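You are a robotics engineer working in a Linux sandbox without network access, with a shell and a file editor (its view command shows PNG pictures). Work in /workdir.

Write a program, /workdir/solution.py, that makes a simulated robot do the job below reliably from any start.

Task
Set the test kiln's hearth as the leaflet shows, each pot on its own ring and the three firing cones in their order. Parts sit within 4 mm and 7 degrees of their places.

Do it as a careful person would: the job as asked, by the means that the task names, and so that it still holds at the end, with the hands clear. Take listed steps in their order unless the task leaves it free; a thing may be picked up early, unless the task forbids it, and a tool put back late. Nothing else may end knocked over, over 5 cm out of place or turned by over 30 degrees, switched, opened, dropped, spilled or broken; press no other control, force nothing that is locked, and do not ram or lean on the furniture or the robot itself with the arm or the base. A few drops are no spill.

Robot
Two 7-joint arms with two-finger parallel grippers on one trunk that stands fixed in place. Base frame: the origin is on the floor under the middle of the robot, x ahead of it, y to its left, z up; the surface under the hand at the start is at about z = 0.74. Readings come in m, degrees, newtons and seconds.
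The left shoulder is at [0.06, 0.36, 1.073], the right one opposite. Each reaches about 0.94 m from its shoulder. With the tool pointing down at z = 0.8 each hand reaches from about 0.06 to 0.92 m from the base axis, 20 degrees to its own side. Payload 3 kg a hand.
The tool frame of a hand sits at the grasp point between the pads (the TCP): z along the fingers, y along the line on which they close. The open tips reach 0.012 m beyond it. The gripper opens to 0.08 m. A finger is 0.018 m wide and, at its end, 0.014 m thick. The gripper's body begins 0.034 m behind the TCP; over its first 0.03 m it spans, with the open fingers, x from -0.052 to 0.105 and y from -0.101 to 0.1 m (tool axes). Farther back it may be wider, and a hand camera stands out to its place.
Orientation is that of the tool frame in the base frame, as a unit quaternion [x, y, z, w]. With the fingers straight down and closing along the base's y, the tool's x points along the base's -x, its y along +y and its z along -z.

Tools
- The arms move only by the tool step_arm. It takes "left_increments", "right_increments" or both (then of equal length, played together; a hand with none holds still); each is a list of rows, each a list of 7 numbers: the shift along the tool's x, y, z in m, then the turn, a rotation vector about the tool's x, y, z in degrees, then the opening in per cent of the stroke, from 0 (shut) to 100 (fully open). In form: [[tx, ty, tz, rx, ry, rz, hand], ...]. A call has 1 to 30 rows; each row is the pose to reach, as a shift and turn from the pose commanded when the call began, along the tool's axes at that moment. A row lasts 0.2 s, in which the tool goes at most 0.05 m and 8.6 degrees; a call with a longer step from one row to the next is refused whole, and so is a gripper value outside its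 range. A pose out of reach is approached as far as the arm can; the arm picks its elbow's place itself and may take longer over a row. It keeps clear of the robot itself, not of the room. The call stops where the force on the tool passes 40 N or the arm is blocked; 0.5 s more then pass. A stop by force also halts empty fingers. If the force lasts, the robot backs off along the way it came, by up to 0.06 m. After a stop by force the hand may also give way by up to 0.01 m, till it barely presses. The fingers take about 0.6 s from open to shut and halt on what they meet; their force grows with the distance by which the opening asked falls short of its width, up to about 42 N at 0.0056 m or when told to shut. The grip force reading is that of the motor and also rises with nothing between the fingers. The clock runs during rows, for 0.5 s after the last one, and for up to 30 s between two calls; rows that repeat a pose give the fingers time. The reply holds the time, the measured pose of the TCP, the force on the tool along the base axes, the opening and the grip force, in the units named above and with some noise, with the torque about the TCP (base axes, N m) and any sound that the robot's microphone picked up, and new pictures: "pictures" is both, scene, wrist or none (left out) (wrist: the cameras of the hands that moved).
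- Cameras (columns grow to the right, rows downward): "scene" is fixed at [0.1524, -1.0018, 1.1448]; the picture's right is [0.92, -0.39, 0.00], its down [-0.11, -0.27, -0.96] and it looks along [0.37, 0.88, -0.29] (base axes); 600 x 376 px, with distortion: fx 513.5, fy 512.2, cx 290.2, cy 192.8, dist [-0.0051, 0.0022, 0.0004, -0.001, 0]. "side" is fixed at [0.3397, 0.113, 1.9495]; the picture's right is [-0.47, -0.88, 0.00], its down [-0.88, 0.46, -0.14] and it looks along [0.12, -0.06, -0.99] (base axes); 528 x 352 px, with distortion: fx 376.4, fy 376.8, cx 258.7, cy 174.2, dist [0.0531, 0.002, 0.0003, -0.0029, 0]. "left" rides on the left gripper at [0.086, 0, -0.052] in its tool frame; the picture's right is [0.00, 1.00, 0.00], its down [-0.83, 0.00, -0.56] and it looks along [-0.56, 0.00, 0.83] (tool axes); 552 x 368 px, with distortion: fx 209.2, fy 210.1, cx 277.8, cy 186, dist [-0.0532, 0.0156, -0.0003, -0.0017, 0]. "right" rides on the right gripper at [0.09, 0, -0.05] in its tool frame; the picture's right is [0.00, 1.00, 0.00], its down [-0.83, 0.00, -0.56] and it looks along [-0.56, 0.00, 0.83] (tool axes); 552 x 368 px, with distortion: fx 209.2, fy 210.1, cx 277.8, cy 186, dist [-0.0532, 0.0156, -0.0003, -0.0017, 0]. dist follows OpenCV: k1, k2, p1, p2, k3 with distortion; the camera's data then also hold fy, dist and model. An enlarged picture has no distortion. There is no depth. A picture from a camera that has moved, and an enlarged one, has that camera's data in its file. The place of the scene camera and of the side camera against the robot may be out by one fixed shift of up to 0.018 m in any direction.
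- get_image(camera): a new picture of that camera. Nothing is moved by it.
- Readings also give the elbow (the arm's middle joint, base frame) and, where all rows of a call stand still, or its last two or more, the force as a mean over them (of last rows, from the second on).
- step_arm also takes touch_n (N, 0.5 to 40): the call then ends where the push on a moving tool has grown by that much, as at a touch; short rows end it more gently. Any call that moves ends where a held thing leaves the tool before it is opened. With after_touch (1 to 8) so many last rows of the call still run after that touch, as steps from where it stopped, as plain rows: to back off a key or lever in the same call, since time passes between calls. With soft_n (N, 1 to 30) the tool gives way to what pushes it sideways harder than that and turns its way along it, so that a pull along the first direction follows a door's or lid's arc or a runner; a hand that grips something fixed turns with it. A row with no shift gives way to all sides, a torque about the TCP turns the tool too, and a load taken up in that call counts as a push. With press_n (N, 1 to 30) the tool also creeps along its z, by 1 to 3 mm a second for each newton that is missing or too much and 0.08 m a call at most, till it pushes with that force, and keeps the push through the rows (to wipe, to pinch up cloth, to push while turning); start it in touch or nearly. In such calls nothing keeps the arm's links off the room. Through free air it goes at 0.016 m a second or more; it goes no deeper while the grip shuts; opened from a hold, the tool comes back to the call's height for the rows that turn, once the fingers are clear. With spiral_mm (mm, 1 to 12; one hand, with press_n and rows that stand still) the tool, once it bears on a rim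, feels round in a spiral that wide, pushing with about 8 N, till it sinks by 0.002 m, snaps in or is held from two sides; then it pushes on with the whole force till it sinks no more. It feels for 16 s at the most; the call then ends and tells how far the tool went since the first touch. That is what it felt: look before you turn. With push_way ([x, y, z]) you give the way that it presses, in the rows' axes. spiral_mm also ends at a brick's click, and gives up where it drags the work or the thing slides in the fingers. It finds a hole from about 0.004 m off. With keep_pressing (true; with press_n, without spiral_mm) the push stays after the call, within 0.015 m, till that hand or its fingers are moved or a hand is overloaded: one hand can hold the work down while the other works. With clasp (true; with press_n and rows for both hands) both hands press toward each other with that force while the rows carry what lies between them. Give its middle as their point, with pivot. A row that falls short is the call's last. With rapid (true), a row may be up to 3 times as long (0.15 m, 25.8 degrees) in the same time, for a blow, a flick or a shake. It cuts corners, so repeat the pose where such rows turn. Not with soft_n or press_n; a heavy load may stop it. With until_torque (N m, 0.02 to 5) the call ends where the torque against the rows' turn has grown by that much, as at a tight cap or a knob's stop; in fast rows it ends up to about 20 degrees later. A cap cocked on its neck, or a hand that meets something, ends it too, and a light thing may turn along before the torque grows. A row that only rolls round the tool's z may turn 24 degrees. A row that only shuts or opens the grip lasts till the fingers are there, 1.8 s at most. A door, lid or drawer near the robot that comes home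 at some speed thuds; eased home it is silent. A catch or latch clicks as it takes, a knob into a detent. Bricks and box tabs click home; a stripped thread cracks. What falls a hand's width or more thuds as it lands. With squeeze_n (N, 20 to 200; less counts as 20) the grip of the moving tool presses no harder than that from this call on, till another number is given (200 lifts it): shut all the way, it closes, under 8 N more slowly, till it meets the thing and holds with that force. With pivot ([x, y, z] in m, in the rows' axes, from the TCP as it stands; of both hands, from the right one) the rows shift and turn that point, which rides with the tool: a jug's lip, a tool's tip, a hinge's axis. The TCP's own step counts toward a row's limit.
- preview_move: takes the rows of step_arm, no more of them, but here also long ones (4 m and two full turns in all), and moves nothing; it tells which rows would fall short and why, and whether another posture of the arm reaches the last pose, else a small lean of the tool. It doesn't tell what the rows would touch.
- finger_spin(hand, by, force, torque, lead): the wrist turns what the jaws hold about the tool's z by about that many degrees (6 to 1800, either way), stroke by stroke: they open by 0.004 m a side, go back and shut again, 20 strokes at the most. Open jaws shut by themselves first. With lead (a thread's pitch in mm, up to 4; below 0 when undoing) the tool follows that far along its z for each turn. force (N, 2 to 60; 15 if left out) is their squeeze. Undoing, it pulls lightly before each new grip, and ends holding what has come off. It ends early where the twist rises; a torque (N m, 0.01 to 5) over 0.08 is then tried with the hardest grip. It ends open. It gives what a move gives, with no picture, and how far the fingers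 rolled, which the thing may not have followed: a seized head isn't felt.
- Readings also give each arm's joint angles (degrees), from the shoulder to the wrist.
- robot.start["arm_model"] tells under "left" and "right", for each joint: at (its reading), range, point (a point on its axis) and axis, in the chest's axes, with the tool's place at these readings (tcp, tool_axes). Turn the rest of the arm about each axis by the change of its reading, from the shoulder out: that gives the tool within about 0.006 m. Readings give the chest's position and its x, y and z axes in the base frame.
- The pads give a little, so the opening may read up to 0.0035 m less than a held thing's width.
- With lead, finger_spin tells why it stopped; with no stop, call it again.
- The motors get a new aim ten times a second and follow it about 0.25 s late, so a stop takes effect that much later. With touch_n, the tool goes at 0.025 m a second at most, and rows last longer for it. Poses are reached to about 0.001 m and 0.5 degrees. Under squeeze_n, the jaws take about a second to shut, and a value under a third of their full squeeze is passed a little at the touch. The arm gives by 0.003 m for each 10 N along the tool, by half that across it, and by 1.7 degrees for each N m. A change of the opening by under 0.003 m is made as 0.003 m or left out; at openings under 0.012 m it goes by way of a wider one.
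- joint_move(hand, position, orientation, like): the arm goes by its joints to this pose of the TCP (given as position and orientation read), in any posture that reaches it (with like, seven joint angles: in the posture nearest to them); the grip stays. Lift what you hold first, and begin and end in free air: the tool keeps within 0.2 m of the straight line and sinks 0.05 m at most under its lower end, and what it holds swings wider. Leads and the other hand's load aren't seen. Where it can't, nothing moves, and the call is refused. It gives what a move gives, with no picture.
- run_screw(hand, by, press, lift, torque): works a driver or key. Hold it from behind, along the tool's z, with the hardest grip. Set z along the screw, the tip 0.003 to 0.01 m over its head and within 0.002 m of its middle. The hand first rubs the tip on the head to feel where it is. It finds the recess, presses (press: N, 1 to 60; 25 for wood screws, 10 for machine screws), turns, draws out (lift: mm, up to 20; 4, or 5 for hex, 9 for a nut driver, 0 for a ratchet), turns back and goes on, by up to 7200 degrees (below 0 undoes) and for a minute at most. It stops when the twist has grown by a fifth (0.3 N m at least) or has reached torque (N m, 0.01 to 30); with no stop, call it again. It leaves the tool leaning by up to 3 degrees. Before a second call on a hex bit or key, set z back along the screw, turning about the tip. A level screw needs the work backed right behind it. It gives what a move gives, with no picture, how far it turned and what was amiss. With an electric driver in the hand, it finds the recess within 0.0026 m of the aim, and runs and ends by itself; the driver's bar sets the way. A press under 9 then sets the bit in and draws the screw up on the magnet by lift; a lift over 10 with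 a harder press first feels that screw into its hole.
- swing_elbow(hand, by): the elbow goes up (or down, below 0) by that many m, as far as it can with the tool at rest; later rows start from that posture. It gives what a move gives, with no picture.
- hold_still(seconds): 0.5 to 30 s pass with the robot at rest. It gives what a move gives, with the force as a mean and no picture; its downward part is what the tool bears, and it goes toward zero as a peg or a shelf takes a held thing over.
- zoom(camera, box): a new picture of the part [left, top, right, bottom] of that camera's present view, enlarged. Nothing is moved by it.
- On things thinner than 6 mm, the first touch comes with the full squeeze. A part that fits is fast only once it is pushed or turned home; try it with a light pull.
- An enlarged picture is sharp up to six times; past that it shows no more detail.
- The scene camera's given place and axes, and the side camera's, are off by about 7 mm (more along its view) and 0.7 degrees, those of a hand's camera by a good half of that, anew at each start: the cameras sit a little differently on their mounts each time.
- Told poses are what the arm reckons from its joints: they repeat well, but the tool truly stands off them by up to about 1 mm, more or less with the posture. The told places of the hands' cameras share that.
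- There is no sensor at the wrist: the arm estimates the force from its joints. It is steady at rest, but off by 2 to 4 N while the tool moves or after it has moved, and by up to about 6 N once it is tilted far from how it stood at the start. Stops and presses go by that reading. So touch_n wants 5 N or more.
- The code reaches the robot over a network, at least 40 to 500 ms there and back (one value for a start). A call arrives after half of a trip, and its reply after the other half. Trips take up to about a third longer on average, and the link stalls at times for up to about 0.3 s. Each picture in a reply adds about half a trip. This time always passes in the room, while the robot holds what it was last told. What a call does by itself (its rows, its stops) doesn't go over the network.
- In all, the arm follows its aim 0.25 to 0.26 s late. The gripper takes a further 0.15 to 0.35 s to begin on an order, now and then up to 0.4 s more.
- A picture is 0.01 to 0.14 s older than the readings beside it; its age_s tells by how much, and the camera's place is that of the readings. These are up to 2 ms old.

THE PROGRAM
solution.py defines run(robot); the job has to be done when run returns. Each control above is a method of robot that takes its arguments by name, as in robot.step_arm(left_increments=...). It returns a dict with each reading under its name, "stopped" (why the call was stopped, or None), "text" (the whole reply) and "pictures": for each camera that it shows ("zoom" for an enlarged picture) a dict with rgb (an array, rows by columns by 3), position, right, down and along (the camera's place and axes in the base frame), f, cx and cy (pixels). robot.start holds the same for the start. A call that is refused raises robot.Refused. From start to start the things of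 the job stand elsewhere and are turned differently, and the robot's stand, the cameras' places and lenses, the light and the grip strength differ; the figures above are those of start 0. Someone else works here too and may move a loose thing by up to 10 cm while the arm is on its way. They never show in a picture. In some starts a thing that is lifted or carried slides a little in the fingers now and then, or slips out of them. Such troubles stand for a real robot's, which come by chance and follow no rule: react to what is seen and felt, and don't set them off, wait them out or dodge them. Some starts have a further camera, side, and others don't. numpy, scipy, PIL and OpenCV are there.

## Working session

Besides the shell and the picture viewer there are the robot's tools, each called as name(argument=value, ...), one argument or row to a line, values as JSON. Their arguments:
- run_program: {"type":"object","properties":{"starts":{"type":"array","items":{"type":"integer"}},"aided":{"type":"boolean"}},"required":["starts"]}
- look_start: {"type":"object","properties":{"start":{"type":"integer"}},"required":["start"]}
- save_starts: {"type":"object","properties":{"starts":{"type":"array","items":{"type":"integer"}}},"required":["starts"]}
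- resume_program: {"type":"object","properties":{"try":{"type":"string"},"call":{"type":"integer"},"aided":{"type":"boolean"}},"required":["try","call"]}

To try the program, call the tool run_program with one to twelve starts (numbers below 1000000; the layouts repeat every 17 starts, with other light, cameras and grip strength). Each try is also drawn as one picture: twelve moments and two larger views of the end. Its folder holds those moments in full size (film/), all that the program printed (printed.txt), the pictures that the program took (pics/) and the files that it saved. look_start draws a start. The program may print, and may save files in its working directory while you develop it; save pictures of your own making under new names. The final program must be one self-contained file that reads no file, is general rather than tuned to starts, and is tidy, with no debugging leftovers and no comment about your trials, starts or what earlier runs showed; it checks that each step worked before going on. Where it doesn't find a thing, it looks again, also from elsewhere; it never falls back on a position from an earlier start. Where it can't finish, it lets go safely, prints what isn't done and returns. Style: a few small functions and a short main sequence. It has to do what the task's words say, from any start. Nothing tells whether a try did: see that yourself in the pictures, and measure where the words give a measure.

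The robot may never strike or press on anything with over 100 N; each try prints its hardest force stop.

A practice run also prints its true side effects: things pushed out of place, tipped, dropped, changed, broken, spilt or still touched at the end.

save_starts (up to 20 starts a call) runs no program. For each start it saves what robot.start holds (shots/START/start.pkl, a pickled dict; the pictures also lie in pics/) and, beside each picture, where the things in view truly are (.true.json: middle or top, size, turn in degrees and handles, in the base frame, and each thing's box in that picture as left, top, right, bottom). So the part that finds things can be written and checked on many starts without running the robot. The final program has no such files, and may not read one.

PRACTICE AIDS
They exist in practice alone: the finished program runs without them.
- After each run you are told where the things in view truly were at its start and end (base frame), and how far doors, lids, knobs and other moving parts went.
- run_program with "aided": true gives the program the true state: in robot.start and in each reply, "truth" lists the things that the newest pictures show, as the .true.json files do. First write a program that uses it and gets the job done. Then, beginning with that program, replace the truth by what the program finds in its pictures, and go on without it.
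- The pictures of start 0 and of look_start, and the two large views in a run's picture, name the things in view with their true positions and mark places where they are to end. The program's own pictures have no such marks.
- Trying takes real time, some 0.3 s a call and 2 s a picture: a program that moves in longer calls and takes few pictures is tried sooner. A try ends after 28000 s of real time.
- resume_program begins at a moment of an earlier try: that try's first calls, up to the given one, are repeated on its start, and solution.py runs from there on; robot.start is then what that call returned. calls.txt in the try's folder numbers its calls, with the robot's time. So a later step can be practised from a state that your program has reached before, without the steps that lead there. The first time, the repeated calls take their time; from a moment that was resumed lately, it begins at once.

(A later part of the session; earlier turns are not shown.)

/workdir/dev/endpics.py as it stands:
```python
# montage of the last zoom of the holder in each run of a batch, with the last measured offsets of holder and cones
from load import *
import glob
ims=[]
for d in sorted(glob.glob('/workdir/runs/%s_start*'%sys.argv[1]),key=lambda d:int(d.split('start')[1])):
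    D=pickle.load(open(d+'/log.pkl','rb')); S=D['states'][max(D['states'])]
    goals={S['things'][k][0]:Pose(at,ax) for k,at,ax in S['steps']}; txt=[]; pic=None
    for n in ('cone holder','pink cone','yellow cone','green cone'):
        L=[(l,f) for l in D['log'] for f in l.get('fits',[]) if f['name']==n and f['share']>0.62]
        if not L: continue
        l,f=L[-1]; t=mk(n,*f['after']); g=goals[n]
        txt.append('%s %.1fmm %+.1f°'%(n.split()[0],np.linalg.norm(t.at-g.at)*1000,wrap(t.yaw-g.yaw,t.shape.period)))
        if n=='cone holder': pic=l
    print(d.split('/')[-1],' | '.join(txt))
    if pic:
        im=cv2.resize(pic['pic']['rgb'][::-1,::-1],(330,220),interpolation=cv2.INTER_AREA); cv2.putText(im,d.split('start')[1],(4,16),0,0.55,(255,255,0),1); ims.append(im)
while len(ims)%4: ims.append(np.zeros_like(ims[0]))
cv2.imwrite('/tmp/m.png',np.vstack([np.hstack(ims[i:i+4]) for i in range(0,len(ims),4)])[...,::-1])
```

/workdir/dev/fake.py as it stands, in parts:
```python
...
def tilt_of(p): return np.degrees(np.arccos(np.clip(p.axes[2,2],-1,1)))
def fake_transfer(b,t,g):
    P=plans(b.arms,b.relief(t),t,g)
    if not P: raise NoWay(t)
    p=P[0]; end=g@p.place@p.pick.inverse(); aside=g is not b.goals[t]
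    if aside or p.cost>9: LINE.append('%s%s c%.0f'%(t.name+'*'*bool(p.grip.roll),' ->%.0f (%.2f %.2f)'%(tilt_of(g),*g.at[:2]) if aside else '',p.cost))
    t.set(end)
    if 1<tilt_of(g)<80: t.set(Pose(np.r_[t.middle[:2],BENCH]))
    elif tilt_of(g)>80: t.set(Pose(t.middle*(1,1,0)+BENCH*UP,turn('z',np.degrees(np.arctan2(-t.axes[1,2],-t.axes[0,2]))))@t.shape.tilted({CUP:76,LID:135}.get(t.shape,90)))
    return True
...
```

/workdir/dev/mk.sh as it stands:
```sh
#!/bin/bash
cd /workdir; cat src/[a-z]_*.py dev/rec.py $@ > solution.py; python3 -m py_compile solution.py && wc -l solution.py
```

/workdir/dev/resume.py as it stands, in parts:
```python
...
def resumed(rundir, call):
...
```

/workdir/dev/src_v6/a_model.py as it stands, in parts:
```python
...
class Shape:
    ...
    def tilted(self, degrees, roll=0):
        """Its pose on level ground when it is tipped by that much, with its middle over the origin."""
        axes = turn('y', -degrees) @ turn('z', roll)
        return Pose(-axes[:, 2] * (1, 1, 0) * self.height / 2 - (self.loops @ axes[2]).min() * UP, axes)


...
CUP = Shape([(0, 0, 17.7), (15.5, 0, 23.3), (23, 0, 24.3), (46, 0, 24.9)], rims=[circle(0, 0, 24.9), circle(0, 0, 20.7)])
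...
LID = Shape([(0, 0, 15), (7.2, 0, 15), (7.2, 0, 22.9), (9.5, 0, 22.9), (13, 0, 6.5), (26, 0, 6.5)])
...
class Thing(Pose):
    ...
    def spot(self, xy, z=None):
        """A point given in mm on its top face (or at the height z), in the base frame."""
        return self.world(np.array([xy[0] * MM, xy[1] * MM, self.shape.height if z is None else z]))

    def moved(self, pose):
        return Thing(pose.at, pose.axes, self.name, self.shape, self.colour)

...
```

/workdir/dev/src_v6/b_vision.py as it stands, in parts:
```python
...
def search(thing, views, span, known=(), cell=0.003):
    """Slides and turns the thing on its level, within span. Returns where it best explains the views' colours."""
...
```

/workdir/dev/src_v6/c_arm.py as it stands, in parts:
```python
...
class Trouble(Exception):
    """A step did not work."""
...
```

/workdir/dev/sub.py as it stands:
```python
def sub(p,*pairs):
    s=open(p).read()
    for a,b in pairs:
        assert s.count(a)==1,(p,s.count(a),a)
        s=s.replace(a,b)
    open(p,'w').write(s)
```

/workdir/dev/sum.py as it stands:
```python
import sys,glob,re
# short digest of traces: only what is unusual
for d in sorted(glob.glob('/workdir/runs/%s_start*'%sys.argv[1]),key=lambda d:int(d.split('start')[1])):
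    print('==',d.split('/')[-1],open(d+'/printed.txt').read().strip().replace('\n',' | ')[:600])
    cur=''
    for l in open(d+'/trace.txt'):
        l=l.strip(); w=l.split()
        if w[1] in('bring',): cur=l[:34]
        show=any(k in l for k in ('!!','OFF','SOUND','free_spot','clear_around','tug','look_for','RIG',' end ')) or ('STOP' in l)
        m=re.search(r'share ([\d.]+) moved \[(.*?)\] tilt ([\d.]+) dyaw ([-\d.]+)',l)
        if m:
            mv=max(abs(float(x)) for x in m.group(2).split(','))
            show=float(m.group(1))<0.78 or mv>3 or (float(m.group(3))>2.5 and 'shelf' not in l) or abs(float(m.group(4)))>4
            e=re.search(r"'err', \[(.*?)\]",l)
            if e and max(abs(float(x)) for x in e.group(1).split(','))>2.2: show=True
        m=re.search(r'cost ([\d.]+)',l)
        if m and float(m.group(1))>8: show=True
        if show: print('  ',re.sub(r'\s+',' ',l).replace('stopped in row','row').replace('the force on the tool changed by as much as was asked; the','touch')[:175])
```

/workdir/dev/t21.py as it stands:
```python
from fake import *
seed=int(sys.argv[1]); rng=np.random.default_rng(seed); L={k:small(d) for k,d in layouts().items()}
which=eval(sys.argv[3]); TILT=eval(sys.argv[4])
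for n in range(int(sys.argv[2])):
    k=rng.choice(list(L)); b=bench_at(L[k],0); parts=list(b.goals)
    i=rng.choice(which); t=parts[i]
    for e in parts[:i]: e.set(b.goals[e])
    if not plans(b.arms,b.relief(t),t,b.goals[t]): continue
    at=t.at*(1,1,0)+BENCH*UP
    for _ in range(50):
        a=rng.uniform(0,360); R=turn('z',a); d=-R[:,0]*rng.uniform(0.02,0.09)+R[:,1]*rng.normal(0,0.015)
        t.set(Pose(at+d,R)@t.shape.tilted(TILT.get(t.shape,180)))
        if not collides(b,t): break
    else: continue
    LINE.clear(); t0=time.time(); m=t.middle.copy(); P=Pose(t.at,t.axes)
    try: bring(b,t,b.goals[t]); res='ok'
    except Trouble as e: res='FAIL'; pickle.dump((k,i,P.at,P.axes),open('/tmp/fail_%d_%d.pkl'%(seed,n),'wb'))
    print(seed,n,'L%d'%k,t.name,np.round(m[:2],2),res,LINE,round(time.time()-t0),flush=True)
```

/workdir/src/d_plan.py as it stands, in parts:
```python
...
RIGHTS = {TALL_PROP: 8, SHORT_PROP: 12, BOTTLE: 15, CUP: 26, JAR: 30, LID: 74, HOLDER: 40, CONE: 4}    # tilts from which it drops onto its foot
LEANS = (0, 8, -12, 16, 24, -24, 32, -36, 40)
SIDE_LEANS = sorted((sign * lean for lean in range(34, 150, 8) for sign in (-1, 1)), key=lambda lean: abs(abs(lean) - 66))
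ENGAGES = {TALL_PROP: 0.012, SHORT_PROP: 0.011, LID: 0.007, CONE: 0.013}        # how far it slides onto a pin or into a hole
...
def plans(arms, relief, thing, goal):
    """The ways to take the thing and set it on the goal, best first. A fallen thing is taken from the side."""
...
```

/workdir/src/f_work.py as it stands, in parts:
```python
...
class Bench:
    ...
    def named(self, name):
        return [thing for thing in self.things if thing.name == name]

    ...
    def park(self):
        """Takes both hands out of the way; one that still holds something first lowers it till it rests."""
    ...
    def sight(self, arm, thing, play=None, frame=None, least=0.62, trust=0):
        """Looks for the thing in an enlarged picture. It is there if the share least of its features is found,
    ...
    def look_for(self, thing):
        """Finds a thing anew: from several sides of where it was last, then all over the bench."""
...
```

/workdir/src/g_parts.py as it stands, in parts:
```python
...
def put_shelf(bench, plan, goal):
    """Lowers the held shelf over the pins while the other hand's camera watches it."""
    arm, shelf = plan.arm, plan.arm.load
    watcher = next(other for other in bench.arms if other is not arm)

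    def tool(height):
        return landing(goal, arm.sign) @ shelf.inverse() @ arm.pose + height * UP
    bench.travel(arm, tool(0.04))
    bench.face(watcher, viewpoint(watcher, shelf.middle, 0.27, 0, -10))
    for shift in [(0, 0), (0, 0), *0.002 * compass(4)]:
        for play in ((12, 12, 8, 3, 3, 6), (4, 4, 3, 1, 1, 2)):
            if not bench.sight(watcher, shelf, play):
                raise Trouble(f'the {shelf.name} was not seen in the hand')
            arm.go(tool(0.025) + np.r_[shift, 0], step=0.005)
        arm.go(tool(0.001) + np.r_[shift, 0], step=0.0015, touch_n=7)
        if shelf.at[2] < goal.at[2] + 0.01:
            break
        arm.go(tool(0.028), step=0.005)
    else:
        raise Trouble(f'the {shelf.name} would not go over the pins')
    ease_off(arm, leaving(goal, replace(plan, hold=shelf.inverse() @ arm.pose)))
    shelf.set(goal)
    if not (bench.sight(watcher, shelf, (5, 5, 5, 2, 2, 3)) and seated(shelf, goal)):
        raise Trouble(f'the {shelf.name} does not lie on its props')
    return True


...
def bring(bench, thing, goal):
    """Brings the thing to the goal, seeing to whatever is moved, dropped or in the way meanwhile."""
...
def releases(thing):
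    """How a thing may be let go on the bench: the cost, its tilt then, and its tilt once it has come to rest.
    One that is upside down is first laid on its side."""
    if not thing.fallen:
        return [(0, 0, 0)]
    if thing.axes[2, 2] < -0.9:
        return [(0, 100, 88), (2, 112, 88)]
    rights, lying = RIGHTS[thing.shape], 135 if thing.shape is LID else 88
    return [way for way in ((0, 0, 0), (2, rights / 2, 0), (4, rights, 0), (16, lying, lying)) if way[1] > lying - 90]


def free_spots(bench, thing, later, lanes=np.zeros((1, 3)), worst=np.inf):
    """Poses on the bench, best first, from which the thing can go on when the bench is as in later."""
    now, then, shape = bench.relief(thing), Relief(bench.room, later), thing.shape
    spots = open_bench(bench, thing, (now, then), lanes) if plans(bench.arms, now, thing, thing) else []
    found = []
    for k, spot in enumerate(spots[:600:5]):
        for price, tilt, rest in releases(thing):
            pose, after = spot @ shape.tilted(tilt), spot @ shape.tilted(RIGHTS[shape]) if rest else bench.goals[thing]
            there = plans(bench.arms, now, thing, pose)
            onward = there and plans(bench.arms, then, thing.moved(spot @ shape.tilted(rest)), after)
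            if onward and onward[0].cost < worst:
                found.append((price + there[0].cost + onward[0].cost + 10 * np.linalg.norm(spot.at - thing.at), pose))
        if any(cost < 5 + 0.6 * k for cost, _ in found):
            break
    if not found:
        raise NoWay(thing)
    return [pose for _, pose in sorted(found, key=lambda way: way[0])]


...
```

```bash
cd /workdir; python3 - <<'E'
import sys; sys.path.insert(0,'dev')
from sub import sub
sub('src/d_plan.py',("range(34, 150, 8)","range(34, 180, 8)"))
sub('src/g_parts.py',
("""        return [(0, 100, 88), (2, 112, 88)]
""","""        return [(0, 100, 88), (2, 112, 88), (16, 180, 180)]
"""),
("""            pose, after = spot @ shape.tilted(tilt), spot @ shape.tilted(RIGHTS[shape]) if rest else bench.goals[thing]
            there = plans(bench.arms, now, thing, pose)
            onward = there and plans(bench.arms, then, thing.moved(spot @ shape.tilted(rest)), after)
""","""            pose, rested = spot @ shape.tilted(tilt), thing.moved(spot @ shape.tilted(rest))
            there = plans(bench.arms, now, thing, pose)
            onward = there and plans(bench.arms, then, rested, spot @ shape.tilted(releases(rested)[-2][1]) if rest else bench.goals[thing])
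"""),
("if not bench.sight(watcher, shelf, play):","if not bench.sight(watcher, shelf, play, least=0.45):"),
("bench.sight(watcher, shelf, (5, 5, 5, 2, 2, 3)) and","bench.sight(watcher, shelf, (5, 5, 5, 2, 2, 3), least=0.45) and"))
sub('dev/fake.py',("t.shape.tilted({CUP:76,LID:135}.get(t.shape,90)))","t.shape.tilted(180 if tilt_of(g)>170 else {CUP:76,LID:135}.get(t.shape,90)))"))
E
python3 - <<'E'
import glob,re,collections,numpy as np
S=collections.defaultdict(list)
for f in glob.glob('/workdir/runs/03[3-6]_*/trace.txt'):
    for l in open(f):
        m=re.search(r'fit (.*?) (held)? share ([\d.]+)',l)
        if m: S[m.group(1).strip(),m.group(2)].append((float(m.group(3)),f.split('/')[-2],l.split()[0]))
for k,v in sorted(S.items(),key=str):
    v.sort(); print(k,len(v),'median',v[len(v)//2][0],[x[0] for x in v[:12]])
E
cd dev; export OMP_NUM_THREADS=1; (timeout 400 python3 t21.py 1 8 '[10,11,12]' '{}' > /tmp/a.txt &  timeout 400 python3 t21.py 3 14 '[10,11,12,14,15]' '{}' > /tmp/b.txt; wait); cat /tmp/a.txt /tmp/b.txt
```

```text
('black bottle', 'held') 36 median 1.0 [0.88, 0.94, 0.94, 0.96, 0.97, 0.97, 0.97, 0.99, 0.99, 0.99, 0.99, 0.99]
('black bottle', None) 108 median 1.0 [0.95, 0.95, 0.96, 0.96, 0.96, 0.96, 0.97, 0.97, 0.97, 0.97, 0.97, 0.97]
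('blue bottle', 'held') 36 median 0.99 [0.91, 0.95, 0.95, 0.95, 0.96, 0.96, 0.96, 0.96, 0.96, 0.97, 0.97, 0.97]
('blue bottle', None) 108 median 1.0 [0.95, 0.95, 0.95, 0.95, 0.95, 0.95, 0.96, 0.96, 0.96, 0.96, 0.96, 0.96]
('cone holder', 'held') 45 median 0.99 [0.95, 0.96, 0.97, 0.97, 0.97, 0.97, 0.98, 0.98, 0.98, 0.98, 0.99, 0.99]
('cone holder', None) 231 median 1.0 [0.27, 0.55, 0.85, 0.85, 0.85, 0.85, 0.86, 0.87, 0.88, 0.88, 0.88, 0.88]
('green bottle', 'held') 36 median 0.95 [0.81, 0.84, 0.88, 0.88, 0.89, 0.89, 0.9, 0.91, 0.91, 0.92, 0.93, 0.93]
('green bottle', None) 110 median 0.99 [0.9, 0.9, 0.91, 0.91, 0.91, 0.92, 0.92, 0.93, 0.93, 0.93, 0.94, 0.95]
('green cone', 'held') 33 median 1.0 [0.0, 0.96, 0.97, 0.97, 0.97, 1.0, 1.0, 1.0, 1.0, 1.0, 1.0, 1.0]
('green cone', None) 99 median 1.0 [0.93, 0.95, 0.95, 0.97, 0.97, 0.98, 0.98, 1.0, 1.0, 1.0, 1.0, 1.0]
('jar', 'held') 48 median 0.86 [0.6, 0.73, 0.74, 0.74, 0.77, 0.79, 0.79, 0.8, 0.8, 0.81, 0.81, 0.81]
('jar', None) 162 median 0.98 [0.17, 0.21, 0.56, 0.77, 0.78, 0.91, 0.92, 0.94, 0.94, 0.94, 0.94, 0.94]
('lid', 'held') 49 median 1.0 [0.68, 0.7, 0.77, 0.79, 0.8, 0.85, 0.88, 0.92, 0.95, 0.98, 0.98, 0.98]
('lid', None) 133 median 0.98 [0.2, 0.47, 0.7, 0.71, 0.75, 0.75, 0.75, 0.76, 0.76, 0.76, 0.77, 0.78]
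('pink cone', 'held') 38 median 1.0 [0.88, 0.95, 0.97, 0.98, 0.98, 0.98, 0.98, 1.0, 1.0, 1.0, 1.0, 1.0]
('pink cone', None) 101 median 1.0 [0.89, 0.95, 0.97, 0.97, 0.97, 0.97, 0.97, 0.97, 0.98, 0.98, 0.98, 1.0]
('rack', None) 99 median 1.0 [0.96, 0.96, 0.97, 0.98, 0.98, 0.98, 0.98, 0.98, 0.98, 0.98, 0.99, 0.99]
('red cup', 'held') 36 median 0.99 [0.79, 0.81, 0.81, 0.86, 0.88, 0.88, 0.88, 0.88, 0.89, 0.89, 0.9, 0.91]
('red cup', None) 108 median 0.99 [0.07, 0.13, 0.13, 0.95, 0.95, 0.95, 0.96, 0.97, 0.97, 0.97, 0.98, 0.98]
('short prop', 'held') 114 median 1.0 [0.95, 0.96, 0.96, 0.97, 0.97, 0.97, 0.97, 0.97, 0.97, 0.97, 0.97, 0.97]
('short prop', None) 331 median 1.0 [0.83, 0.88, 0.93, 0.96, 0.96, 0.96, 0.96, 0.96, 0.97, 0.97, 0.97, 0.97]
('tall prop', 'held') 112 median 0.99 [0.89, 0.91, 0.93, 0.94, 0.95, 0.95, 0.95, 0.95, 0.95, 0.96, 0.96, 0.96]
('tall prop', None) 333 median 0.98 [0.84, 0.84, 0.85, 0.9, 0.91, 0.91, 0.91, 0.91, 0.91, 0.92, 0.92, 0.92]
('three-ring shelf', 'held') 105 median 0.97 [0.87, 0.88, 0.89, 0.9, 0.9, 0.9, 0.9, 0.91, 0.91, 0.91, 0.91, 0.91]
('three-ring shelf', None) 37 median 0.96 [0.18, 0.92, 0.92, 0.93, 0.93, 0.94, 0.94, 0.95, 0.96, 0.96, 0.96, 0.96]
('top shelf', 'held') 99 median 0.94 [0.87, 0.87, 0.88, 0.88, 0.88, 0.88, 0.89, 0.89, 0.89, 0.89, 0.89, 0.89]
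('top shelf', None) 33 median 0.93 [0.89, 0.9, 0.9, 0.91, 0.91, 0.91, 0.92, 0.92, 0.92, 0.92, 0.93, 0.93]
('white cup', 'held') 34 median 0.95 [0.74, 0.81, 0.82, 0.83, 0.85, 0.87, 0.89, 0.91, 0.92, 0.92, 0.93, 0.94]
('white cup', None) 101 median 0.98 [0.9, 0.91, 0.92, 0.92, 0.92, 0.93, 0.93, 0.93, 0.93, 0.93, 0.93, 0.93]
('yellow cone', 'held') 39 median 1.0 [0.0, 0.0, 0.0, 0.0, 0.0, 0.0, 0.97, 0.98, 1.0, 1.0, 1.0, 1.0]
('yellow cone', None) 101 median 1.0 [0.93, 0.96, 0.97, 0.97, 0.97, 0.98, 1.0, 1.0, 1.0, 1.0, 1.0, 1.0]
('yellow cup', 'held') 34 median 0.98 [0.79, 0.82, 0.94, 0.94, 0.95, 0.95, 0.96, 0.96, 0.97, 0.97, 0.97, 0.97]
('yellow cup', None) 105 median 0.99 [0.69, 0.84, 0.96, 0.97, 0.97, 0.98, 0.98, 0.98, 0.98, 0.98, 0.98, 0.99]
1 0 L5 white cup [ 0.43 -0.24] ok ['white cup ->112 (0.44 -0.24) c10', 'white cup ->13 (0.45 -0.25) c1'] 57
1 1 L0 red cup [ 0.52 -0.34] ok ['red cup ->112 (0.38 -0.54) c17', 'red cup ->0 (0.37 -0.54) c2'] 44
1 2 L7 white cup [ 0.66 -0.23] ok ['white cup ->112 (0.61 -0.39) c10', 'white cup ->13 (0.62 -0.39) c2'] 47
1 3 L4 white cup [ 0.46 -0.38] ok ['white cup ->112 (0.42 -0.44) c11', 'white cup ->0 (0.42 -0.44) c3'] 47
1 4 L5 red cup [ 0.58 -0.21] FAIL ['yellow cup ->0 (0.52 -0.37) c0', 'white cup ->0 (0.42 -0.27) c0'] 2
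1 5 L1 yellow cup [ 0.5  -0.11] ok ['yellow cup ->112 (0.38 -0.16) c17', 'yellow cup ->0 (0.37 -0.17) c2'] 60
1 6 L3 yellow cup [ 0.67 -0.13] ok ['yellow cup ->112 (0.51 -0.22) c16', 'yellow cup ->0 (0.52 -0.22) c2'] 37
1 7 L10 white cup [ 0.48 -0.38] ok ['white cup ->112 (0.40 -0.31) c12', 'white cup ->0 (0.39 -0.31) c3'] 53
3 0 L11 red cup [ 0.53 -0.31] ok ['red cup ->112 (0.53 -0.54) c10', 'red cup ->13 (0.52 -0.55) c2'] 45
3 1 L0 red cup [ 0.46 -0.27] ok ['red cup ->100 (0.40 -0.50) c16', 'red cup ->0 (0.39 -0.50) c2'] 83
3 2 L14 yellow cup [ 0.6  -0.45] ok ['yellow cup ->112 (0.49 -0.53) c10', 'yellow cup ->13 (0.49 -0.53) c2'] 37
3 3 L10 jar [ 0.53 -0.4 ] ok ['jar ->112 (0.52 -0.38) c10', 'jar ->15 (0.53 -0.37) c3'] 52
3 4 L13 white cup [ 0.49 -0.28] ok ['white cup ->112 (0.48 -0.26) c12', 'white cup ->0 (0.47 -0.28) c2'] 52
3 5 L4 white cup [ 0.46 -0.28] ok ['white cup ->112 (0.43 -0.46) c12', 'white cup ->13 (0.42 -0.47) c3'] 42
3 6 L9 cone holder [0.48 0.15] ok ['cone holder ->112 (0.45 0.18) c21', 'cone holder ->40 (0.45 0.18) c1'] 8
3 7 L7 cone holder [0.54 0.1 ] ok ['cone holder ->112 (0.54 0.26) c15', 'cone holder ->40 (0.54 0.25) c1'] 7
3 8 L8 white cup [ 0.82 -0.49] ok ['white cup ->112 (0.77 -0.50) c11', 'white cup ->13 (0.76 -0.50) c2'] 29
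```

```bash
cd /workdir; python3 - <<'E'
import sys; sys.path.insert(0,'dev')
from sub import sub
sub('src/g_parts.py',
("""                found.append((price + there[0].cost + onward[0].cost + 10 * np.linalg.norm(spot.at - thing.at), pose))
""","""                price += 10 * np.linalg.norm(spot.at - thing.at) + 100 * bool(rest) * max(0.12 - min(spot.at[:2] - bench.corner), 0)
                found.append((price + there[0].cost + onward[0].cost, pose))
"""))
E
sh dev/mk.sh
python3 - <<'E'
import glob,cv2,numpy as np
for d in sorted(glob.glob('/workdir/runs/039_*')):
    out=[]
    for h in ('left','right'):
        fs=sorted(glob.glob(d+'/pics/*_%s.png'%h))
        v=[(cv2.imread(f).min(2)>=250).mean() for f in fs]; m=[np.median(cv2.imread(f)) for f in fs]
        out.append('%s sat med %.3f max %.3f  median level %d..%d'%(h,np.median(v),max(v),min(m),max(m)))
    print(d[-3:],*out)
E
```

```text
1673 solution.py
400 left sat med 0.000 max 0.000  median level 85..107 right sat med 0.000 max 0.001  median level 66..103
401 left sat med 0.000 max 0.000  median level 69..114 right sat med 0.000 max 0.000  median level 77..100
402 left sat med 0.000 max 0.000  median level 71..115 right sat med 0.000 max 0.000  median level 73..115
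403 left sat med 0.000 max 0.000  median level 76..98 right sat med 0.000 max 0.000  median level 61..97
404 left sat med 0.000 max 0.000  median level 112..138 right sat med 0.000 max 0.000  median level 85..126
405 left sat med 0.000 max 0.000  median level 85..114 right sat med 0.000 max 0.000  median level 83..125
406 left sat med 0.000 max 0.000  median level 70..103 right sat med 0.000 max 0.000  median level 73..112
407 left sat med 0.000 max 0.000  median level 89..109 right sat med 0.000 max 0.000  median level 73..111
408 left sat med 0.000 max 0.013  median level 112..145 right sat med 0.000 max 0.002  median level 89..128
409 left sat med 0.000 max 0.000  median level 70..103 right sat med 0.000 max 0.000  median level 77..102
410 left sat med 0.011 max 0.045  median level 137..176 right sat med 0.000 max 0.000  median level 77..114
411 left sat med 0.000 max 0.000  median level 79..96 right sat med 0.000 max 0.000  median level 82..116
```

run_program(
  starts=[404,406,410],
  aided=true,
)

```text
start 404: the program ran to its end; ended at 991 s after 526 calls; force stops 0; side effects: none; picture: runs/040_start404/film.png
truly, at the start (base frame, m): tall kiln prop middle [0.559, 0.064, 0.793], turned 30.0 degrees; tall kiln prop middle [0.478, 0.357, 0.793], turned 124.0 degrees; tall kiln prop middle [0.635, 0.177, 0.793], turned -89.0 degrees; green bud bottle middle [0.548, -0.403, 0.778], turned -41.0 degrees; black bud bottle middle [0.49, -0.278, 0.778], turned -115.0 degrees; blue bud bottle middle [0.868, -0.279, 0.778], turned -86.0 degrees; three-ring kiln shelf middle [0.776, 0.143, 0.779], turned -81.0 degrees; short kiln prop middle [0.499, 0.255, 0.779], turned -39.0 degrees; short kiln prop middle [0.64, 0.277, 0.779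], turned -89.0 degrees; short kiln prop middle [0.518, 0.19, 0.779], turned -42.0 degrees; white sake cup middle [0.573, -0.29, 0.763], turned -166.0 degrees; red sake cup middle [0.473, -0.405, 0.763], turned 70.0 degrees; yellow sake cup middle [0.607, -0.568, 0.763], turned 164.0 degrees; top kiln shelf middle [0.707, -0.364, 0.779], turned -90.0 degrees; brown salt jar middle [0.719, -0.552, 0.759], turned 124.0 degrees; salt jar lid middle [0.497, -0.518, 0.753], turned -93.0 degrees
truly, at the end (base frame, m): tall kiln prop middle [0.745, -0.177, 0.834], turned 0.0 degrees; tall kiln prop middle [0.626, -0.1, 0.833], turned 79.0 degrees; tall kiln prop middle [0.745, -0.023, 0.833], turned -105.0 degrees; green bud bottle middle [0.642, -0.036, 0.818], turned 0.0 degrees; black bud bottle middle [0.731, -0.099, 0.818], turned -89.0 degrees; blue bud bottle middle [0.641, -0.165, 0.818], turned -90.0 degrees; three-ring kiln shelf middle [0.685, -0.101, 0.872], turned -90.0 degrees; short kiln prop middle [0.745, -0.022, 0.915], turned -69.0 degrees; short kiln prop middle [0.625, -0.099, 0.915], turned -119.0 degrees; short kiln prop middle [0.745, -0.177, 0.915], turned -72.0 degrees; white sake cup middle [0.642, -0.035, 0.899], turned -151.0 degrees; red sake cup middle [0.73, -0.099, 0.899], turned -167.0 degrees; yellow sake cup middle [0.64, -0.164, 0.899], turned -86.0 degrees; top kiln shelf middle [0.685, -0.1, 0.94], turned -90.0 degrees; brown salt jar middle [0.664, -0.05, 0.963], turned 154.0 degrees; salt jar lid middle [0.664, -0.05, 0.988], turned -47.0 degrees

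start 406: the program ran to its end; ended at 792 s after 516 calls; force stops 1, the hardest at 40 N; side effects: none; picture: runs/040_start406/film.png
truly, at the start (base frame, m): tall kiln prop middle [0.783, 0.11, 0.793], turned -9.0 degrees; tall kiln prop middle [0.804, 0.209, 0.793], turned 130.0 degrees; tall kiln prop middle [0.588, 0.418, 0.793], turned 172.0 degrees; green bud bottle middle [0.435, -0.201, 0.778], turned -164.0 degrees; black bud bottle middle [0.522, -0.414, 0.778], turned -64.0 degrees; blue bud bottle middle [0.521, -0.226, 0.778], turned -109.0 degrees; three-ring kiln shelf middle [0.669, 0.283, 0.779], turned -90.0 degrees; short kiln prop middle [0.498, 0.19, 0.779], turned -1.0 degrees; short kiln prop middle [0.437, 0.203, 0.779], turned 51.0 degrees; short kiln prop middle [0.473, 0.281, 0.779], turned -158.0 degrees; white sake cup middle [0.439, -0.47, 0.763], turned 2.0 degrees; red sake cup middle [0.426, -0.272, 0.763], turned -162.0 degrees; yellow sake cup middle [0.522, -0.157, 0.763], turned -175.0 degrees; top kiln shelf middle [0.712, -0.305, 0.779], turned -90.0 degrees; brown salt jar middle [0.675, -0.543, 0.759], turned 87.0 degrees; salt jar lid middle [0.513, -0.328, 0.753], turned -27.0 degrees
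truly, at the end (base frame, m): tall kiln prop middle [0.695, -0.078, 0.833], turned -99.0 degrees; tall kiln prop middle [0.695, 0.077, 0.833], turned 85.0 degrees; tall kiln prop middle [0.575, 0.0, 0.833], turned 141.0 degrees; green bud bottle middle [0.592, 0.064, 0.818], turned -180.0 degrees; black bud bottle middle [0.681, 0.0, 0.818], turned 1.0 degrees; blue bud bottle middle [0.591, -0.064, 0.818], turned -180.0 degrees; three-ring kiln shelf middle [0.636, 0.001, 0.872], turned -90.0 degrees; short kiln prop middle [0.695, -0.078, 0.915], turned -31.0 degrees; short kiln prop middle [0.696, 0.077, 0.915], turned 50.0 degrees; short kiln prop middle [0.575, -0.001, 0.915], turned -174.0 degrees; white sake cup middle [0.591, 0.064, 0.899], turned 17.0 degrees; red sake cup middle [0.681, 0.0, 0.899], turned -72.0 degrees; yellow sake cup middle [0.591, -0.065, 0.899], turned -112.0 degrees; top kiln shelf middle [0.636, -0.001, 0.94], turned -90.0 degrees; brown salt jar middle [0.613, 0.051, 0.963], turned 139.0 degrees; salt jar lid middle [0.612, 0.05, 0.988], turned -6.0 degrees
the lid is not where it was

start 410: the program ran to its end; ended at 865 s after 558 calls; force stops 0; side effects: none; picture: runs/040_start410/film.png
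truly, at the start (base frame, m): tall kiln prop middle [0.506, 0.323, 0.793], turned 1.0 degrees; tall kiln prop middle [0.758, 0.048, 0.793], turned -113.0 degrees; tall kiln prop middle [0.434, 0.315, 0.793], turned -46.0 degrees; green bud bottle middle [0.652, -0.525, 0.778], turned 154.0 degrees; black bud bottle middle [0.724, -0.524, 0.778], turned -176.0 degrees; blue bud bottle middle [0.837, -0.149, 0.778], turned 104.0 degrees; three-ring kiln shelf middle [0.711, 0.218, 0.779], turned -67.0 degrees; short kiln prop middle [0.536, 0.136, 0.779], turned 156.0 degrees; short kiln prop middle [0.506, 0.012, 0.779], turned 13.0 degrees; short kiln prop middle [0.608, 0.388, 0.779], turned 107.0 degrees; white sake cup middle [0.527, -0.374, 0.763], turned 35.0 degrees; red sake cup middle [0.518, -0.216, 0.763], turned -85.0 degrees; yellow sake cup middle [0.537, -0.293, 0.763], turned 24.0 degrees; top kiln shelf middle [0.67, -0.315, 0.779], turned -90.0 degrees; brown salt jar middle [0.561, -0.509, 0.759], turned 102.0 degrees; salt jar lid middle [0.739, -0.44, 0.753], turned 137.0 degrees
truly, at the end (base frame, m): tall kiln prop middle [0.575, -0.05, 0.833], turned -44.0 degrees; tall kiln prop middle [0.696, -0.127, 0.833], turned -128.0 degrees; tall kiln prop middle [0.696, 0.028, 0.833], turned -91.0 degrees; green bud bottle middle [0.592, 0.014, 0.818], turned -179.0 degrees; black bud bottle middle [0.68, -0.05, 0.818], turned -180.0 degrees; blue bud bottle middle [0.591, -0.113, 0.818], turned -180.0 degrees; three-ring kiln shelf middle [0.635, -0.05, 0.872], turned -90.0 degrees; short kiln prop middle [0.695, 0.028, 0.915], turned 156.0 degrees; short kiln prop middle [0.695, -0.128, 0.915], turned 57.0 degrees; short kiln prop middle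 [0.575, -0.049, 0.915], turned 1.0 degrees; white sake cup middle [0.592, 0.015, 0.899], turned 35.0 degrees; red sake cup middle [0.681, -0.049, 0.899], turned -119.0 degrees; yellow sake cup middle [0.591, -0.113, 0.899], turned 129.0 degrees; top kiln shelf middle [0.635, -0.051, 0.94], turned -90.0 degrees; brown salt jar middle [0.613, 0.0, 0.963], turned 147.0 degrees; salt jar lid middle [0.614, 0.0, 0.988], turned -117.0 degrees
the lid is not where it was
```

```bash
cd /workdir; python3 dev/sum.py 040 | grep -v "STOP row.*touch"; cat dev/resume.py; cd dev; python3 endpics.py 040; sed -n 300,322p ../runs/039_start406/calls.txt | tr '\n' ';'; grep bring ../runs/040_start404/trace.txt | head -20; grep bring ../runs/040_start406/trace.txt | head -20
```

```text
== 040_start404 
   48 free_spots jar
   48 -> free_spots [ 0.714 -0.62 0.74 ] tilt 0
   398 fit cone holder held share 0.98 moved [0.2, -1.3, -4.1] tilt 0.9 dyaw 0.4 z 0.9536
   467 take right cost 8.1 tips 27 pick [-25. -26. 137.] place -90.0
   483 fit yellow cone held share 0.00 moved [0.0, 0.0, 0.0] tilt 0.3 dyaw 0.0 z 0.9756
   509 fit green cone held share 0.00 moved [0.0, 0.0, 0.0] tilt 0.3 dyaw 0.0 z 0.9764
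   522 fit lid share 0.76 moved [0.3, 1.3, 0.0] tilt 0.0 dyaw 0.0 z 0.9750 ('err', [0.0, 0.2, 0.0], 0, '')
   526 end elbow y 0.4791 hearth [ 0.68461939 -0.10043996 0.74000736] cpu 59 real 785
== 040_start406 the lid is not where it was
   294 STOP row 1 (right hand): the force on the tool passed its limit at 40 N (the reading [0.4385, -0.47, 0.7805] [-0.1, -1.4, 0.7] 0.0487
   412 fit lid share 0.08 moved [-1.1, 1.1, 0.0] tilt 0.0 dyaw 0.0 z 0.7400 ('err', [-63.6, -13.1, 0.0], 0, '')
   412 !! Lost the lid is not where it was
   412 look_for lid
   422 -> look_for lid middle [ 0.6 -0.309 0.753] tilt 1 err [0.2, -0.5, -0.0] tilt 0
   516 end elbow y 0.481 hearth [ 6.34534918e-01 -3.23861923e-04 7.40014325e-01] cpu 63 real 678
== 040_start410 the lid is not where it was
   48 free_spots short prop
   48 -> free_spots [0.555 0.39 0.74 ] tilt 0
   66 free_spots lid
   66 -> free_spots [ 0.583 -0.59 0.74 ] tilt 0
   69 take right cost 9.1 tips 14 pick [ -7. -4. -60.] place -75.0
   179 fit green bottle held share 1.00 moved [0.4, 0.3, 0.2] tilt 0.5 dyaw 5.4 z 0.7943 ('err', [0.4, -0.8, 0.3], 0, -1)
   453 fit lid share 0.02 moved [-0.6, 0.3, 0.0] tilt 0.0 dyaw 0.0 z 0.7400 ('err', [50.8, -60.9, 0.0], 0, '')
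   453 !! Lost the lid is not where it was
   453 look_for lid
   463 -> look_for lid middle [ 0.53 -0.527 0.753] tilt 0 err [0.1, -0.3, 0.0] tilt 0
   558 end elbow y 0.4749 hearth [ 0.63568122 -0.05013409 0.74001519] cpu 67 real 711

# ---- dev: go on from a saved state
def restore(bench, rundir, call):
    D = pickle.load(open('/workdir/runs/' + rundir + '/log.pkl', 'rb')); S = D['states'][call]
    K = {'hearth':(HEARTH,'brick'),'three-ring shelf':(MIDDLE_SHELF,'white'),'top shelf':(TOP_SHELF,'white'),'short prop':(SHORT_PROP,'brown'),'tall prop':(TALL_PROP,'tan'),'jar':(JAR,'brown'),'lid':(LID,'brown'),'rack':(RACK,'tan'),'cone holder':(HOLDER,'brick'),'stand':(STAND,'')}
    bench.things = [Thing(at, ax, n, *(K.get(n) or ({'cup':CUP,'bottle':BOTTLE,'cone':CONE}[n.split()[1]], n.split()[0]))) for n, at, ax in S['things']]
    bench.hearth = bench.things[0]; bench.corner, room = corner_of(S, D['room'])
    bench.room = np.where(room, BENCH + 0.34, BENCH).astype(np.float32)
    for a in bench.arms:
        a.lens.mount[:] = S['mounts'][a.side]
        first = next(l for l in D['log'] if l['hand'] == a.side)
        View(first['pic'], a.lens, []).like('bench')
    bench.goals = {bench.things[k]: Pose(at, ax) for k, at, ax in S['steps']}
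def resumed(rundir, call):
    def survey(self): restore(self, rundir, call)
    Bench.survey = survey
    globals()['leaflet'] = lambda bench: bench.goals
    _i = Arm.__init__
    def init(self, robot, side):
        S0 = pickle.load(open('/workdir/shots/0/start.pkl', 'rb')); L = pickle.load(open('/workdir/runs/' + rundir + '/log.pkl', 'rb'))['log']
        robot.start.setdefault('arm_model', S0['arm_model']); robot.start.setdefault('chest position', S0['chest position'])
        robot.start['pictures'] = dict(robot.start.get('pictures') or {}, **robot.get_image(camera=side)['pictures'])
        _i(self, robot, side); self.grip = self.opening
    Arm.__init__ = init

def corner_of(S, room):
    if 'corner' in S: return S['corner'], room
    room = room.copy(); i = int((S['front'] + 0.1 - CORNER[0]) / CELL); j = np.argmax(~room[i]); room[:, :j + 14] = room[:, [j + 14]]
    return np.array([S['front'], CORNER[1] + j * CELL]), room
040_start404 cone 1.2mm -0.2° | pink 1.2mm +1.3° | yellow 0.9mm +1.0° | green 1.9mm +2.4°
040_start406 cone 1.4mm -0.0° | pink 1.9mm +1.9° | yellow 1.9mm +0.1° | green 2.0mm -0.2°
040_start410 cone 0.2mm +0.1° | pink 1.1mm -0.1° | yellow 0.8mm -0.6° | green 0.7mm -0.8°
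300 466.7 s step_arm;301 468.3 s step_arm;302 468.3 s get_image;303 471.5 s step_arm;304 471.6 s get_image;305 477.0 s step_arm;306 477.7 s step_arm;307 477.8 s get_image;308 480.6 s step_arm;309 480.6 s get_image;310 489.0 s step_arm;311 490.5 s preview_move;312 493.1 s step_arm;313 493.1 s get_image;314 495.0 s step_arm;315 495.1 s zoom;316 497.7 s step_arm;317 499.5 s step_arm;318 499.5 s get_image;319 502.7 s step_arm;320 502.8 s get_image;321 508.2 s step_arm;322 508.9 s step_arm;48 bring jar [ 0.719 -0.553  0.74 ] -> [29.3, -519.6, -0.0]
65 bring tall prop [0.558 0.064 0.74 ] -> [60.0, -78.0, 40.0]
84 bring tall prop [0.634 0.176 0.74 ] -> [60.0, 78.0, 40.0]
103 bring tall prop [0.477 0.356 0.74 ] -> [-60.0, 0.0, 40.0]
122 bring black bottle [ 0.49  -0.278  0.74 ] -> [46.0, -0.0, 40.0]
142 bring green bottle [ 0.548 -0.403  0.74 ] -> [-44.0, 64.0, 40.0]
161 bring blue bottle [ 0.868 -0.28   0.74 ] -> [-44.0, -64.0, 40.0]
189 bring three-ring shelf [0.775 0.142 0.775] -> [0.0, 0.0, 128.0]
222 bring short prop [0.517 0.189 0.74 ] -> [60.0, -78.0, 136.0]
244 bring short prop [0.499 0.254 0.74 ] -> [60.0, 78.0, 136.0]
263 bring short prop [0.64  0.276 0.74 ] -> [-60.0, 0.0, 136.0]
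282 bring red cup [ 0.473 -0.405  0.74 ] -> [46.0, -0.0, 136.0]
301 bring white cup [ 0.573 -0.291  0.74 ] -> [-44.0, 64.0, 136.0]
320 bring yellow cup [ 0.606 -0.569  0.74 ] -> [-44.0, -64.0, 136.0]
349 bring top shelf [ 0.707 -0.364  0.775] -> [0.0, 0.0, 196.0]
382 bring cone holder [ 0.502 -0.019  0.74 ] -> [-0.0, -40.0, 204.0]
403 bring jar [ 0.715 -0.62   0.74 ] -> [-22.0, 50.0, 204.0]
423 bring lid [ 0.497 -0.519  0.74 ] -> [-22.0, 50.0, 235.0]
443 bring pink cone [ 0.503 -0.204  0.745] -> [-0.0, -14.0, 209.0]
464 bring yellow cone [ 0.524 -0.113  0.745] -> [-0.0, -40.0, 209.0]
48 bring tall prop [0.783 0.109 0.74 ] -> [59.9, -78.0, 40.0]
65 bring tall prop [0.803 0.208 0.74 ] -> [60.1, 78.0, 40.0]
84 bring tall prop [0.587 0.417 0.74 ] -> [-60.0, 0.0, 40.0]
103 bring black bottle [ 0.521 -0.415  0.74 ] -> [46.0, -0.0, 40.0]
122 bring green bottle [ 0.434 -0.202  0.74 ] -> [-43.9, 64.0, 40.0]
142 bring blue bottle [ 0.52  -0.227  0.74 ] -> [-44.1, -64.0, 40.0]
171 bring three-ring shelf [0.668 0.282 0.775] -> [0.0, 0.0, 128.0]
204 bring short prop [0.498 0.189 0.74 ] -> [59.9, -78.0, 136.0]
225 bring short prop [0.437 0.203 0.74 ] -> [60.1, 78.0, 136.0]
244 bring short prop [0.473 0.28  0.74 ] -> [-60.0, 0.0, 136.0]
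264 bring red cup [ 0.425 -0.272  0.74 ] -> [46.0, -0.0, 136.0]
283 bring white cup [ 0.438 -0.471  0.74 ] -> [-43.9, 64.0, 136.0]
305 bring yellow cup [ 0.521 -0.158  0.74 ] -> [-44.1, -64.0, 136.0]
333 bring top shelf [ 0.711 -0.306  0.775] -> [0.0, 0.0, 196.0]
366 bring cone holder [0.469 0.109 0.74 ] -> [-0.0, -40.0, 204.0]
387 bring jar [ 0.673 -0.544  0.74 ] -> [-22.0, 50.0, 204.0]
406 bring lid [ 0.512 -0.328  0.74 ] -> [-22.0, 50.0, 235.0]
442 bring pink cone [ 0.423 -0.074  0.745] -> [-0.0, -14.0, 209.0]
463 bring yellow cone [0.421 0.019 0.745] -> [-0.0, -40.0, 209.0]
485 bring green cone [ 0.422 -0.028  0.745] -> [-0.1, -66.0, 209.0]
```

```bash
cd /workdir; cat > /tmp/x.py <<'E'

resumed('040_start404', 320)
def set_level(bench, parts):
    t, = bench.named('yellow cup'); bench.park(); bench.look_for(t); bring(bench, t, bench.goals[t]); raise Trouble('end of the test')
E
sh dev/mk.sh dev/resume.py /tmp/x.py
```

```text
1706 solution.py
```

resume_program(
  try="039_start404",
  call=334,
  aided=true,
)

```text
start 404: the program ran to its end; ended at 899 s after 107 calls; force stops 0; side effects: none; picture: runs/041_start404/film.png
truly, at the start (base frame, m): tall kiln prop middle [0.559, 0.064, 0.793], turned 30.0 degrees; tall kiln prop middle [0.478, 0.357, 0.793], turned 124.0 degrees; tall kiln prop middle [0.635, 0.177, 0.793], turned -89.0 degrees; green bud bottle middle [0.548, -0.403, 0.778], turned -41.0 degrees; black bud bottle middle [0.49, -0.278, 0.778], turned -115.0 degrees; blue bud bottle middle [0.868, -0.279, 0.778], turned -86.0 degrees; three-ring kiln shelf middle [0.776, 0.143, 0.779], turned -81.0 degrees; short kiln prop middle [0.499, 0.255, 0.779], turned -39.0 degrees; short kiln prop middle [0.64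, 0.277, 0.779], turned -89.0 degrees; short kiln prop middle [0.518, 0.19, 0.779], turned -42.0 degrees; white sake cup middle [0.573, -0.29, 0.763], turned -166.0 degrees; red sake cup middle [0.473, -0.405, 0.763], turned 70.0 degrees; yellow sake cup middle [0.607, -0.568, 0.763], turned 164.0 degrees; top kiln shelf middle [0.707, -0.364, 0.779], turned -90.0 degrees; brown salt jar middle [0.719, -0.552, 0.759], turned 124.0 degrees; salt jar lid middle [0.497, -0.518, 0.753], turned -93.0 degrees
truly, at the end (base frame, m): tall kiln prop middle [0.745, -0.177, 0.833], turned 1.0 degrees; tall kiln prop middle [0.625, -0.1, 0.833], turned 79.0 degrees; tall kiln prop middle [0.746, -0.022, 0.833], turned -104.0 degrees; green bud bottle middle [0.64, -0.037, 0.818], turned 0.0 degrees; black bud bottle middle [0.732, -0.099, 0.818], turned -89.0 degrees; blue bud bottle middle [0.641, -0.164, 0.818], turned -90.0 degrees; three-ring kiln shelf middle [0.685, -0.1, 0.872], turned -90.0 degrees; short kiln prop middle [0.746, -0.022, 0.916], turned -69.0 degrees; short kiln prop middle [0.624, -0.099, 0.915], turned -119.0 degrees; short kiln prop middle [0.745, -0.177, 0.916], turned -132.0 degrees; white sake cup middle [0.642, -0.035, 0.899], turned -151.0 degrees; red sake cup middle [0.731, -0.1, 0.899], turned -170.0 degrees; yellow sake cup middle [0.641, -0.163, 0.899], turned 130.0 degrees; top kiln shelf middle [0.707, -0.364, 0.779], turned -90.0 degrees; brown salt jar middle [0.715, -0.619, 0.759], turned 107.0 degrees; salt jar lid middle [0.497, -0.518, 0.753], turned -93.0 degrees
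the yellow cup is not where it was
Stopped because end of the test. Not set: top shelf, cone holder, jar, lid, pink cone, yellow cone, green cone
```

```bash
cd /workdir; cut -c1-190 runs/041_start404/trace.txt | grep -v settle | sed 's/the force on the tool changed by as much as was asked; the/touch/'
```

```text
2 look_for yellow cup
11   -> look_for yellow cup middle [ 0.606 -0.677  0.763] tilt 180
11 bring yellow cup [ 0.606 -0.677  0.786] -> [-44.0, -64.0, 136.0]
13 free_spots yellow cup
13   -> free_spots [ 0.571 -0.619  0.78 ] tilt 112
14 take right cost 11.1 tips 15 pick [-46. -20. 114.] place -0.0
19   fit yellow cup  share 1.00 moved [-0.3, -0.2, 0.0] tilt 180.0 dyaw -1.7 z 0.7860 
22   shut 0.0462 24.6 [-1.5, 2.1, 1.2]
28    STOP stopped in row 8 (right hand): touch  [0.5766, -0.6425, 0.7733] [1.5, 1.3, -0.3] 0.0462
30 look_for yellow cup
41   -> look_for yellow cup middle [ 0.566 -0.625  0.762] tilt 76 err [0.1, -0.4, -0.9] tilt 76
43 free_spots yellow cup
43   -> free_spots [ 0.555 -0.6    0.74 ] tilt 0
44 take right cost 2.7 tips 24 pick [ 17.   7. 106.] place -15.0
48   fit yellow cup  share 0.98 moved [0.1, -0.6, 0.0] tilt 76.3 dyaw 0.1 z 0.7567 ('err', [0.2, -1.0, -0.9], 76, '')
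51   shut 0.0492 25.0 [-1.7, 0.7, -2.6]
56    STOP stopped in row 5 (right hand): touch  [0.5555, -0.5964, 0.7792] [-1.4, 0.8, -0.9] 0.0492
58 look_for yellow cup
69   -> look_for yellow cup middle [ 0.555 -0.6    0.763] tilt 0 err [-0.5, -0.7, 0.0] tilt 0
72 take right cost 1.2 tips 28 pick [ 0. -0. 15.] place 135.0
76   fit yellow cup  share 0.04 moved [-1.7, -0.6, 0.0] tilt 0.0 dyaw 0.0 z 0.7400 ('err', [-4.1, -60.2, 0.0], 0, '')
76   !! Lost the yellow cup is not where it was
76 look_for yellow cup
86   -> look_for yellow cup middle [ 0.557 -0.54   0.763] tilt 0 err [0.2, -0.1, 0.0] tilt 0
89 take right cost 1.2 tips 28 pick [ 0. -0. 30.] place 135.0
93   fit yellow cup  share 1.00 moved [-0.5, -0.4, 0.0] tilt 0.0 dyaw 0.0 z 0.7400 ('err', [-0.3, -0.5, 0.0], 0, '')
96   shut 0.048 25.0 [1.5, 2.9, 0.5]
101   fit yellow cup held share 0.99 moved [0.9, -0.6, 0.2] tilt 0.6 dyaw -0.0 z 0.8896 ('err', [0.4, -0.8, 0.6], 0, '')
106   fit yellow cup  share 1.00 moved [0.5, -0.1, 0.0] tilt 0.0 dyaw 0.0 z 0.8760 ('err', [0.2, -1.5, 0.0], 0, '')
107 end elbow y 0.356 hearth [ 0.68461939 -0.10043996  0.74000736] cpu 63 real 222
```

```bash
cd /workdir; sed -n 290,301p runs/039_start406/calls.txt | tr '\n' ';'; cat > /tmp/x.py <<'E'

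resumed('040_start406', 283)
def set_level(bench, parts):
    t, = bench.named('white cup'); bench.park(); bench.look_for(t); bring(bench, t, bench.goals[t]); raise Trouble('end of the test')
E
sh dev/mk.sh dev/resume.py /tmp/x.py
```

```text
290 455.1 s step_arm;291 455.2 s get_image;292 456.9 s step_arm;293 456.9 s zoom;294 458.4 s step_arm;295 460.4 s step_arm;296 462.1 s step_arm;297 462.2 s preview_move;298 463.8 s step_arm;299 464.9 s step_arm;300 466.7 s step_arm;301 468.3 s step_arm;1706 solution.py
```

resume_program(
  try="039_start406",
  call=300,
  aided=true,
)

```text
start 406: the program ran to its end; ended at 883 s after 186 calls; force stops 1, the hardest at 40 N; side effects: none; picture: runs/042_start406/film.png
truly, at the start (base frame, m): tall kiln prop middle [0.783, 0.11, 0.793], turned -9.0 degrees; tall kiln prop middle [0.804, 0.209, 0.793], turned 130.0 degrees; tall kiln prop middle [0.588, 0.418, 0.793], turned 172.0 degrees; green bud bottle middle [0.435, -0.201, 0.778], turned -164.0 degrees; black bud bottle middle [0.522, -0.414, 0.778], turned -64.0 degrees; blue bud bottle middle [0.521, -0.226, 0.778], turned -109.0 degrees; three-ring kiln shelf middle [0.669, 0.283, 0.779], turned -90.0 degrees; short kiln prop middle [0.498, 0.19, 0.779], turned -1.0 degrees; short kiln prop middle [0.437, 0.203, 0.779], turned 51.0 degrees; short kiln prop middle [0.473, 0.281, 0.779], turned -158.0 degrees; white sake cup middle [0.439, -0.47, 0.763], turned 2.0 degrees; red sake cup middle [0.426, -0.272, 0.763], turned -162.0 degrees; yellow sake cup middle [0.522, -0.157, 0.763], turned -175.0 degrees; top kiln shelf middle [0.712, -0.305, 0.779], turned -90.0 degrees; brown salt jar middle [0.675, -0.543, 0.759], turned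 87.0 degrees; salt jar lid middle [0.513, -0.328, 0.753], turned -27.0 degrees
truly, at the end (base frame, m): tall kiln prop middle [0.695, -0.078, 0.833], turned -99.0 degrees; tall kiln prop middle [0.696, 0.078, 0.833], turned 100.0 degrees; tall kiln prop middle [0.575, -0.001, 0.833], turned 142.0 degrees; green bud bottle middle [0.591, 0.063, 0.818], turned 180.0 degrees; black bud bottle middle [0.682, 0.0, 0.818], turned 0.0 degrees; blue bud bottle middle [0.591, -0.063, 0.818], turned 180.0 degrees; three-ring kiln shelf middle [0.635, 0.0, 0.872], turned -90.0 degrees; short kiln prop middle [0.695, -0.078, 0.916], turned -31.0 degrees; short kiln prop middle [0.695, 0.078, 0.915], turned 50.0 degrees; short kiln prop middle [0.575, 0.0, 0.915], turned -173.0 degrees; white sake cup middle [0.592, 0.064, 0.899], turned 40.0 degrees; red sake cup middle [0.681, 0.001, 0.899], turned -72.0 degrees; yellow sake cup middle [0.522, -0.157, 0.763], turned -175.0 degrees; top kiln shelf middle [0.712, -0.305, 0.779], turned -90.0 degrees; brown salt jar middle [0.675, -0.543, 0.759], turned 87.0 degrees; salt jar lid middle [0.513, -0.328, 0.753], turned -27.0 degrees
the white cup is not where it was
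the white cup slipped from the fingers
Stopped because end of the test. Not set: yellow cup, top shelf, cone holder, jar, lid, pink cone, yellow cone, green cone
```

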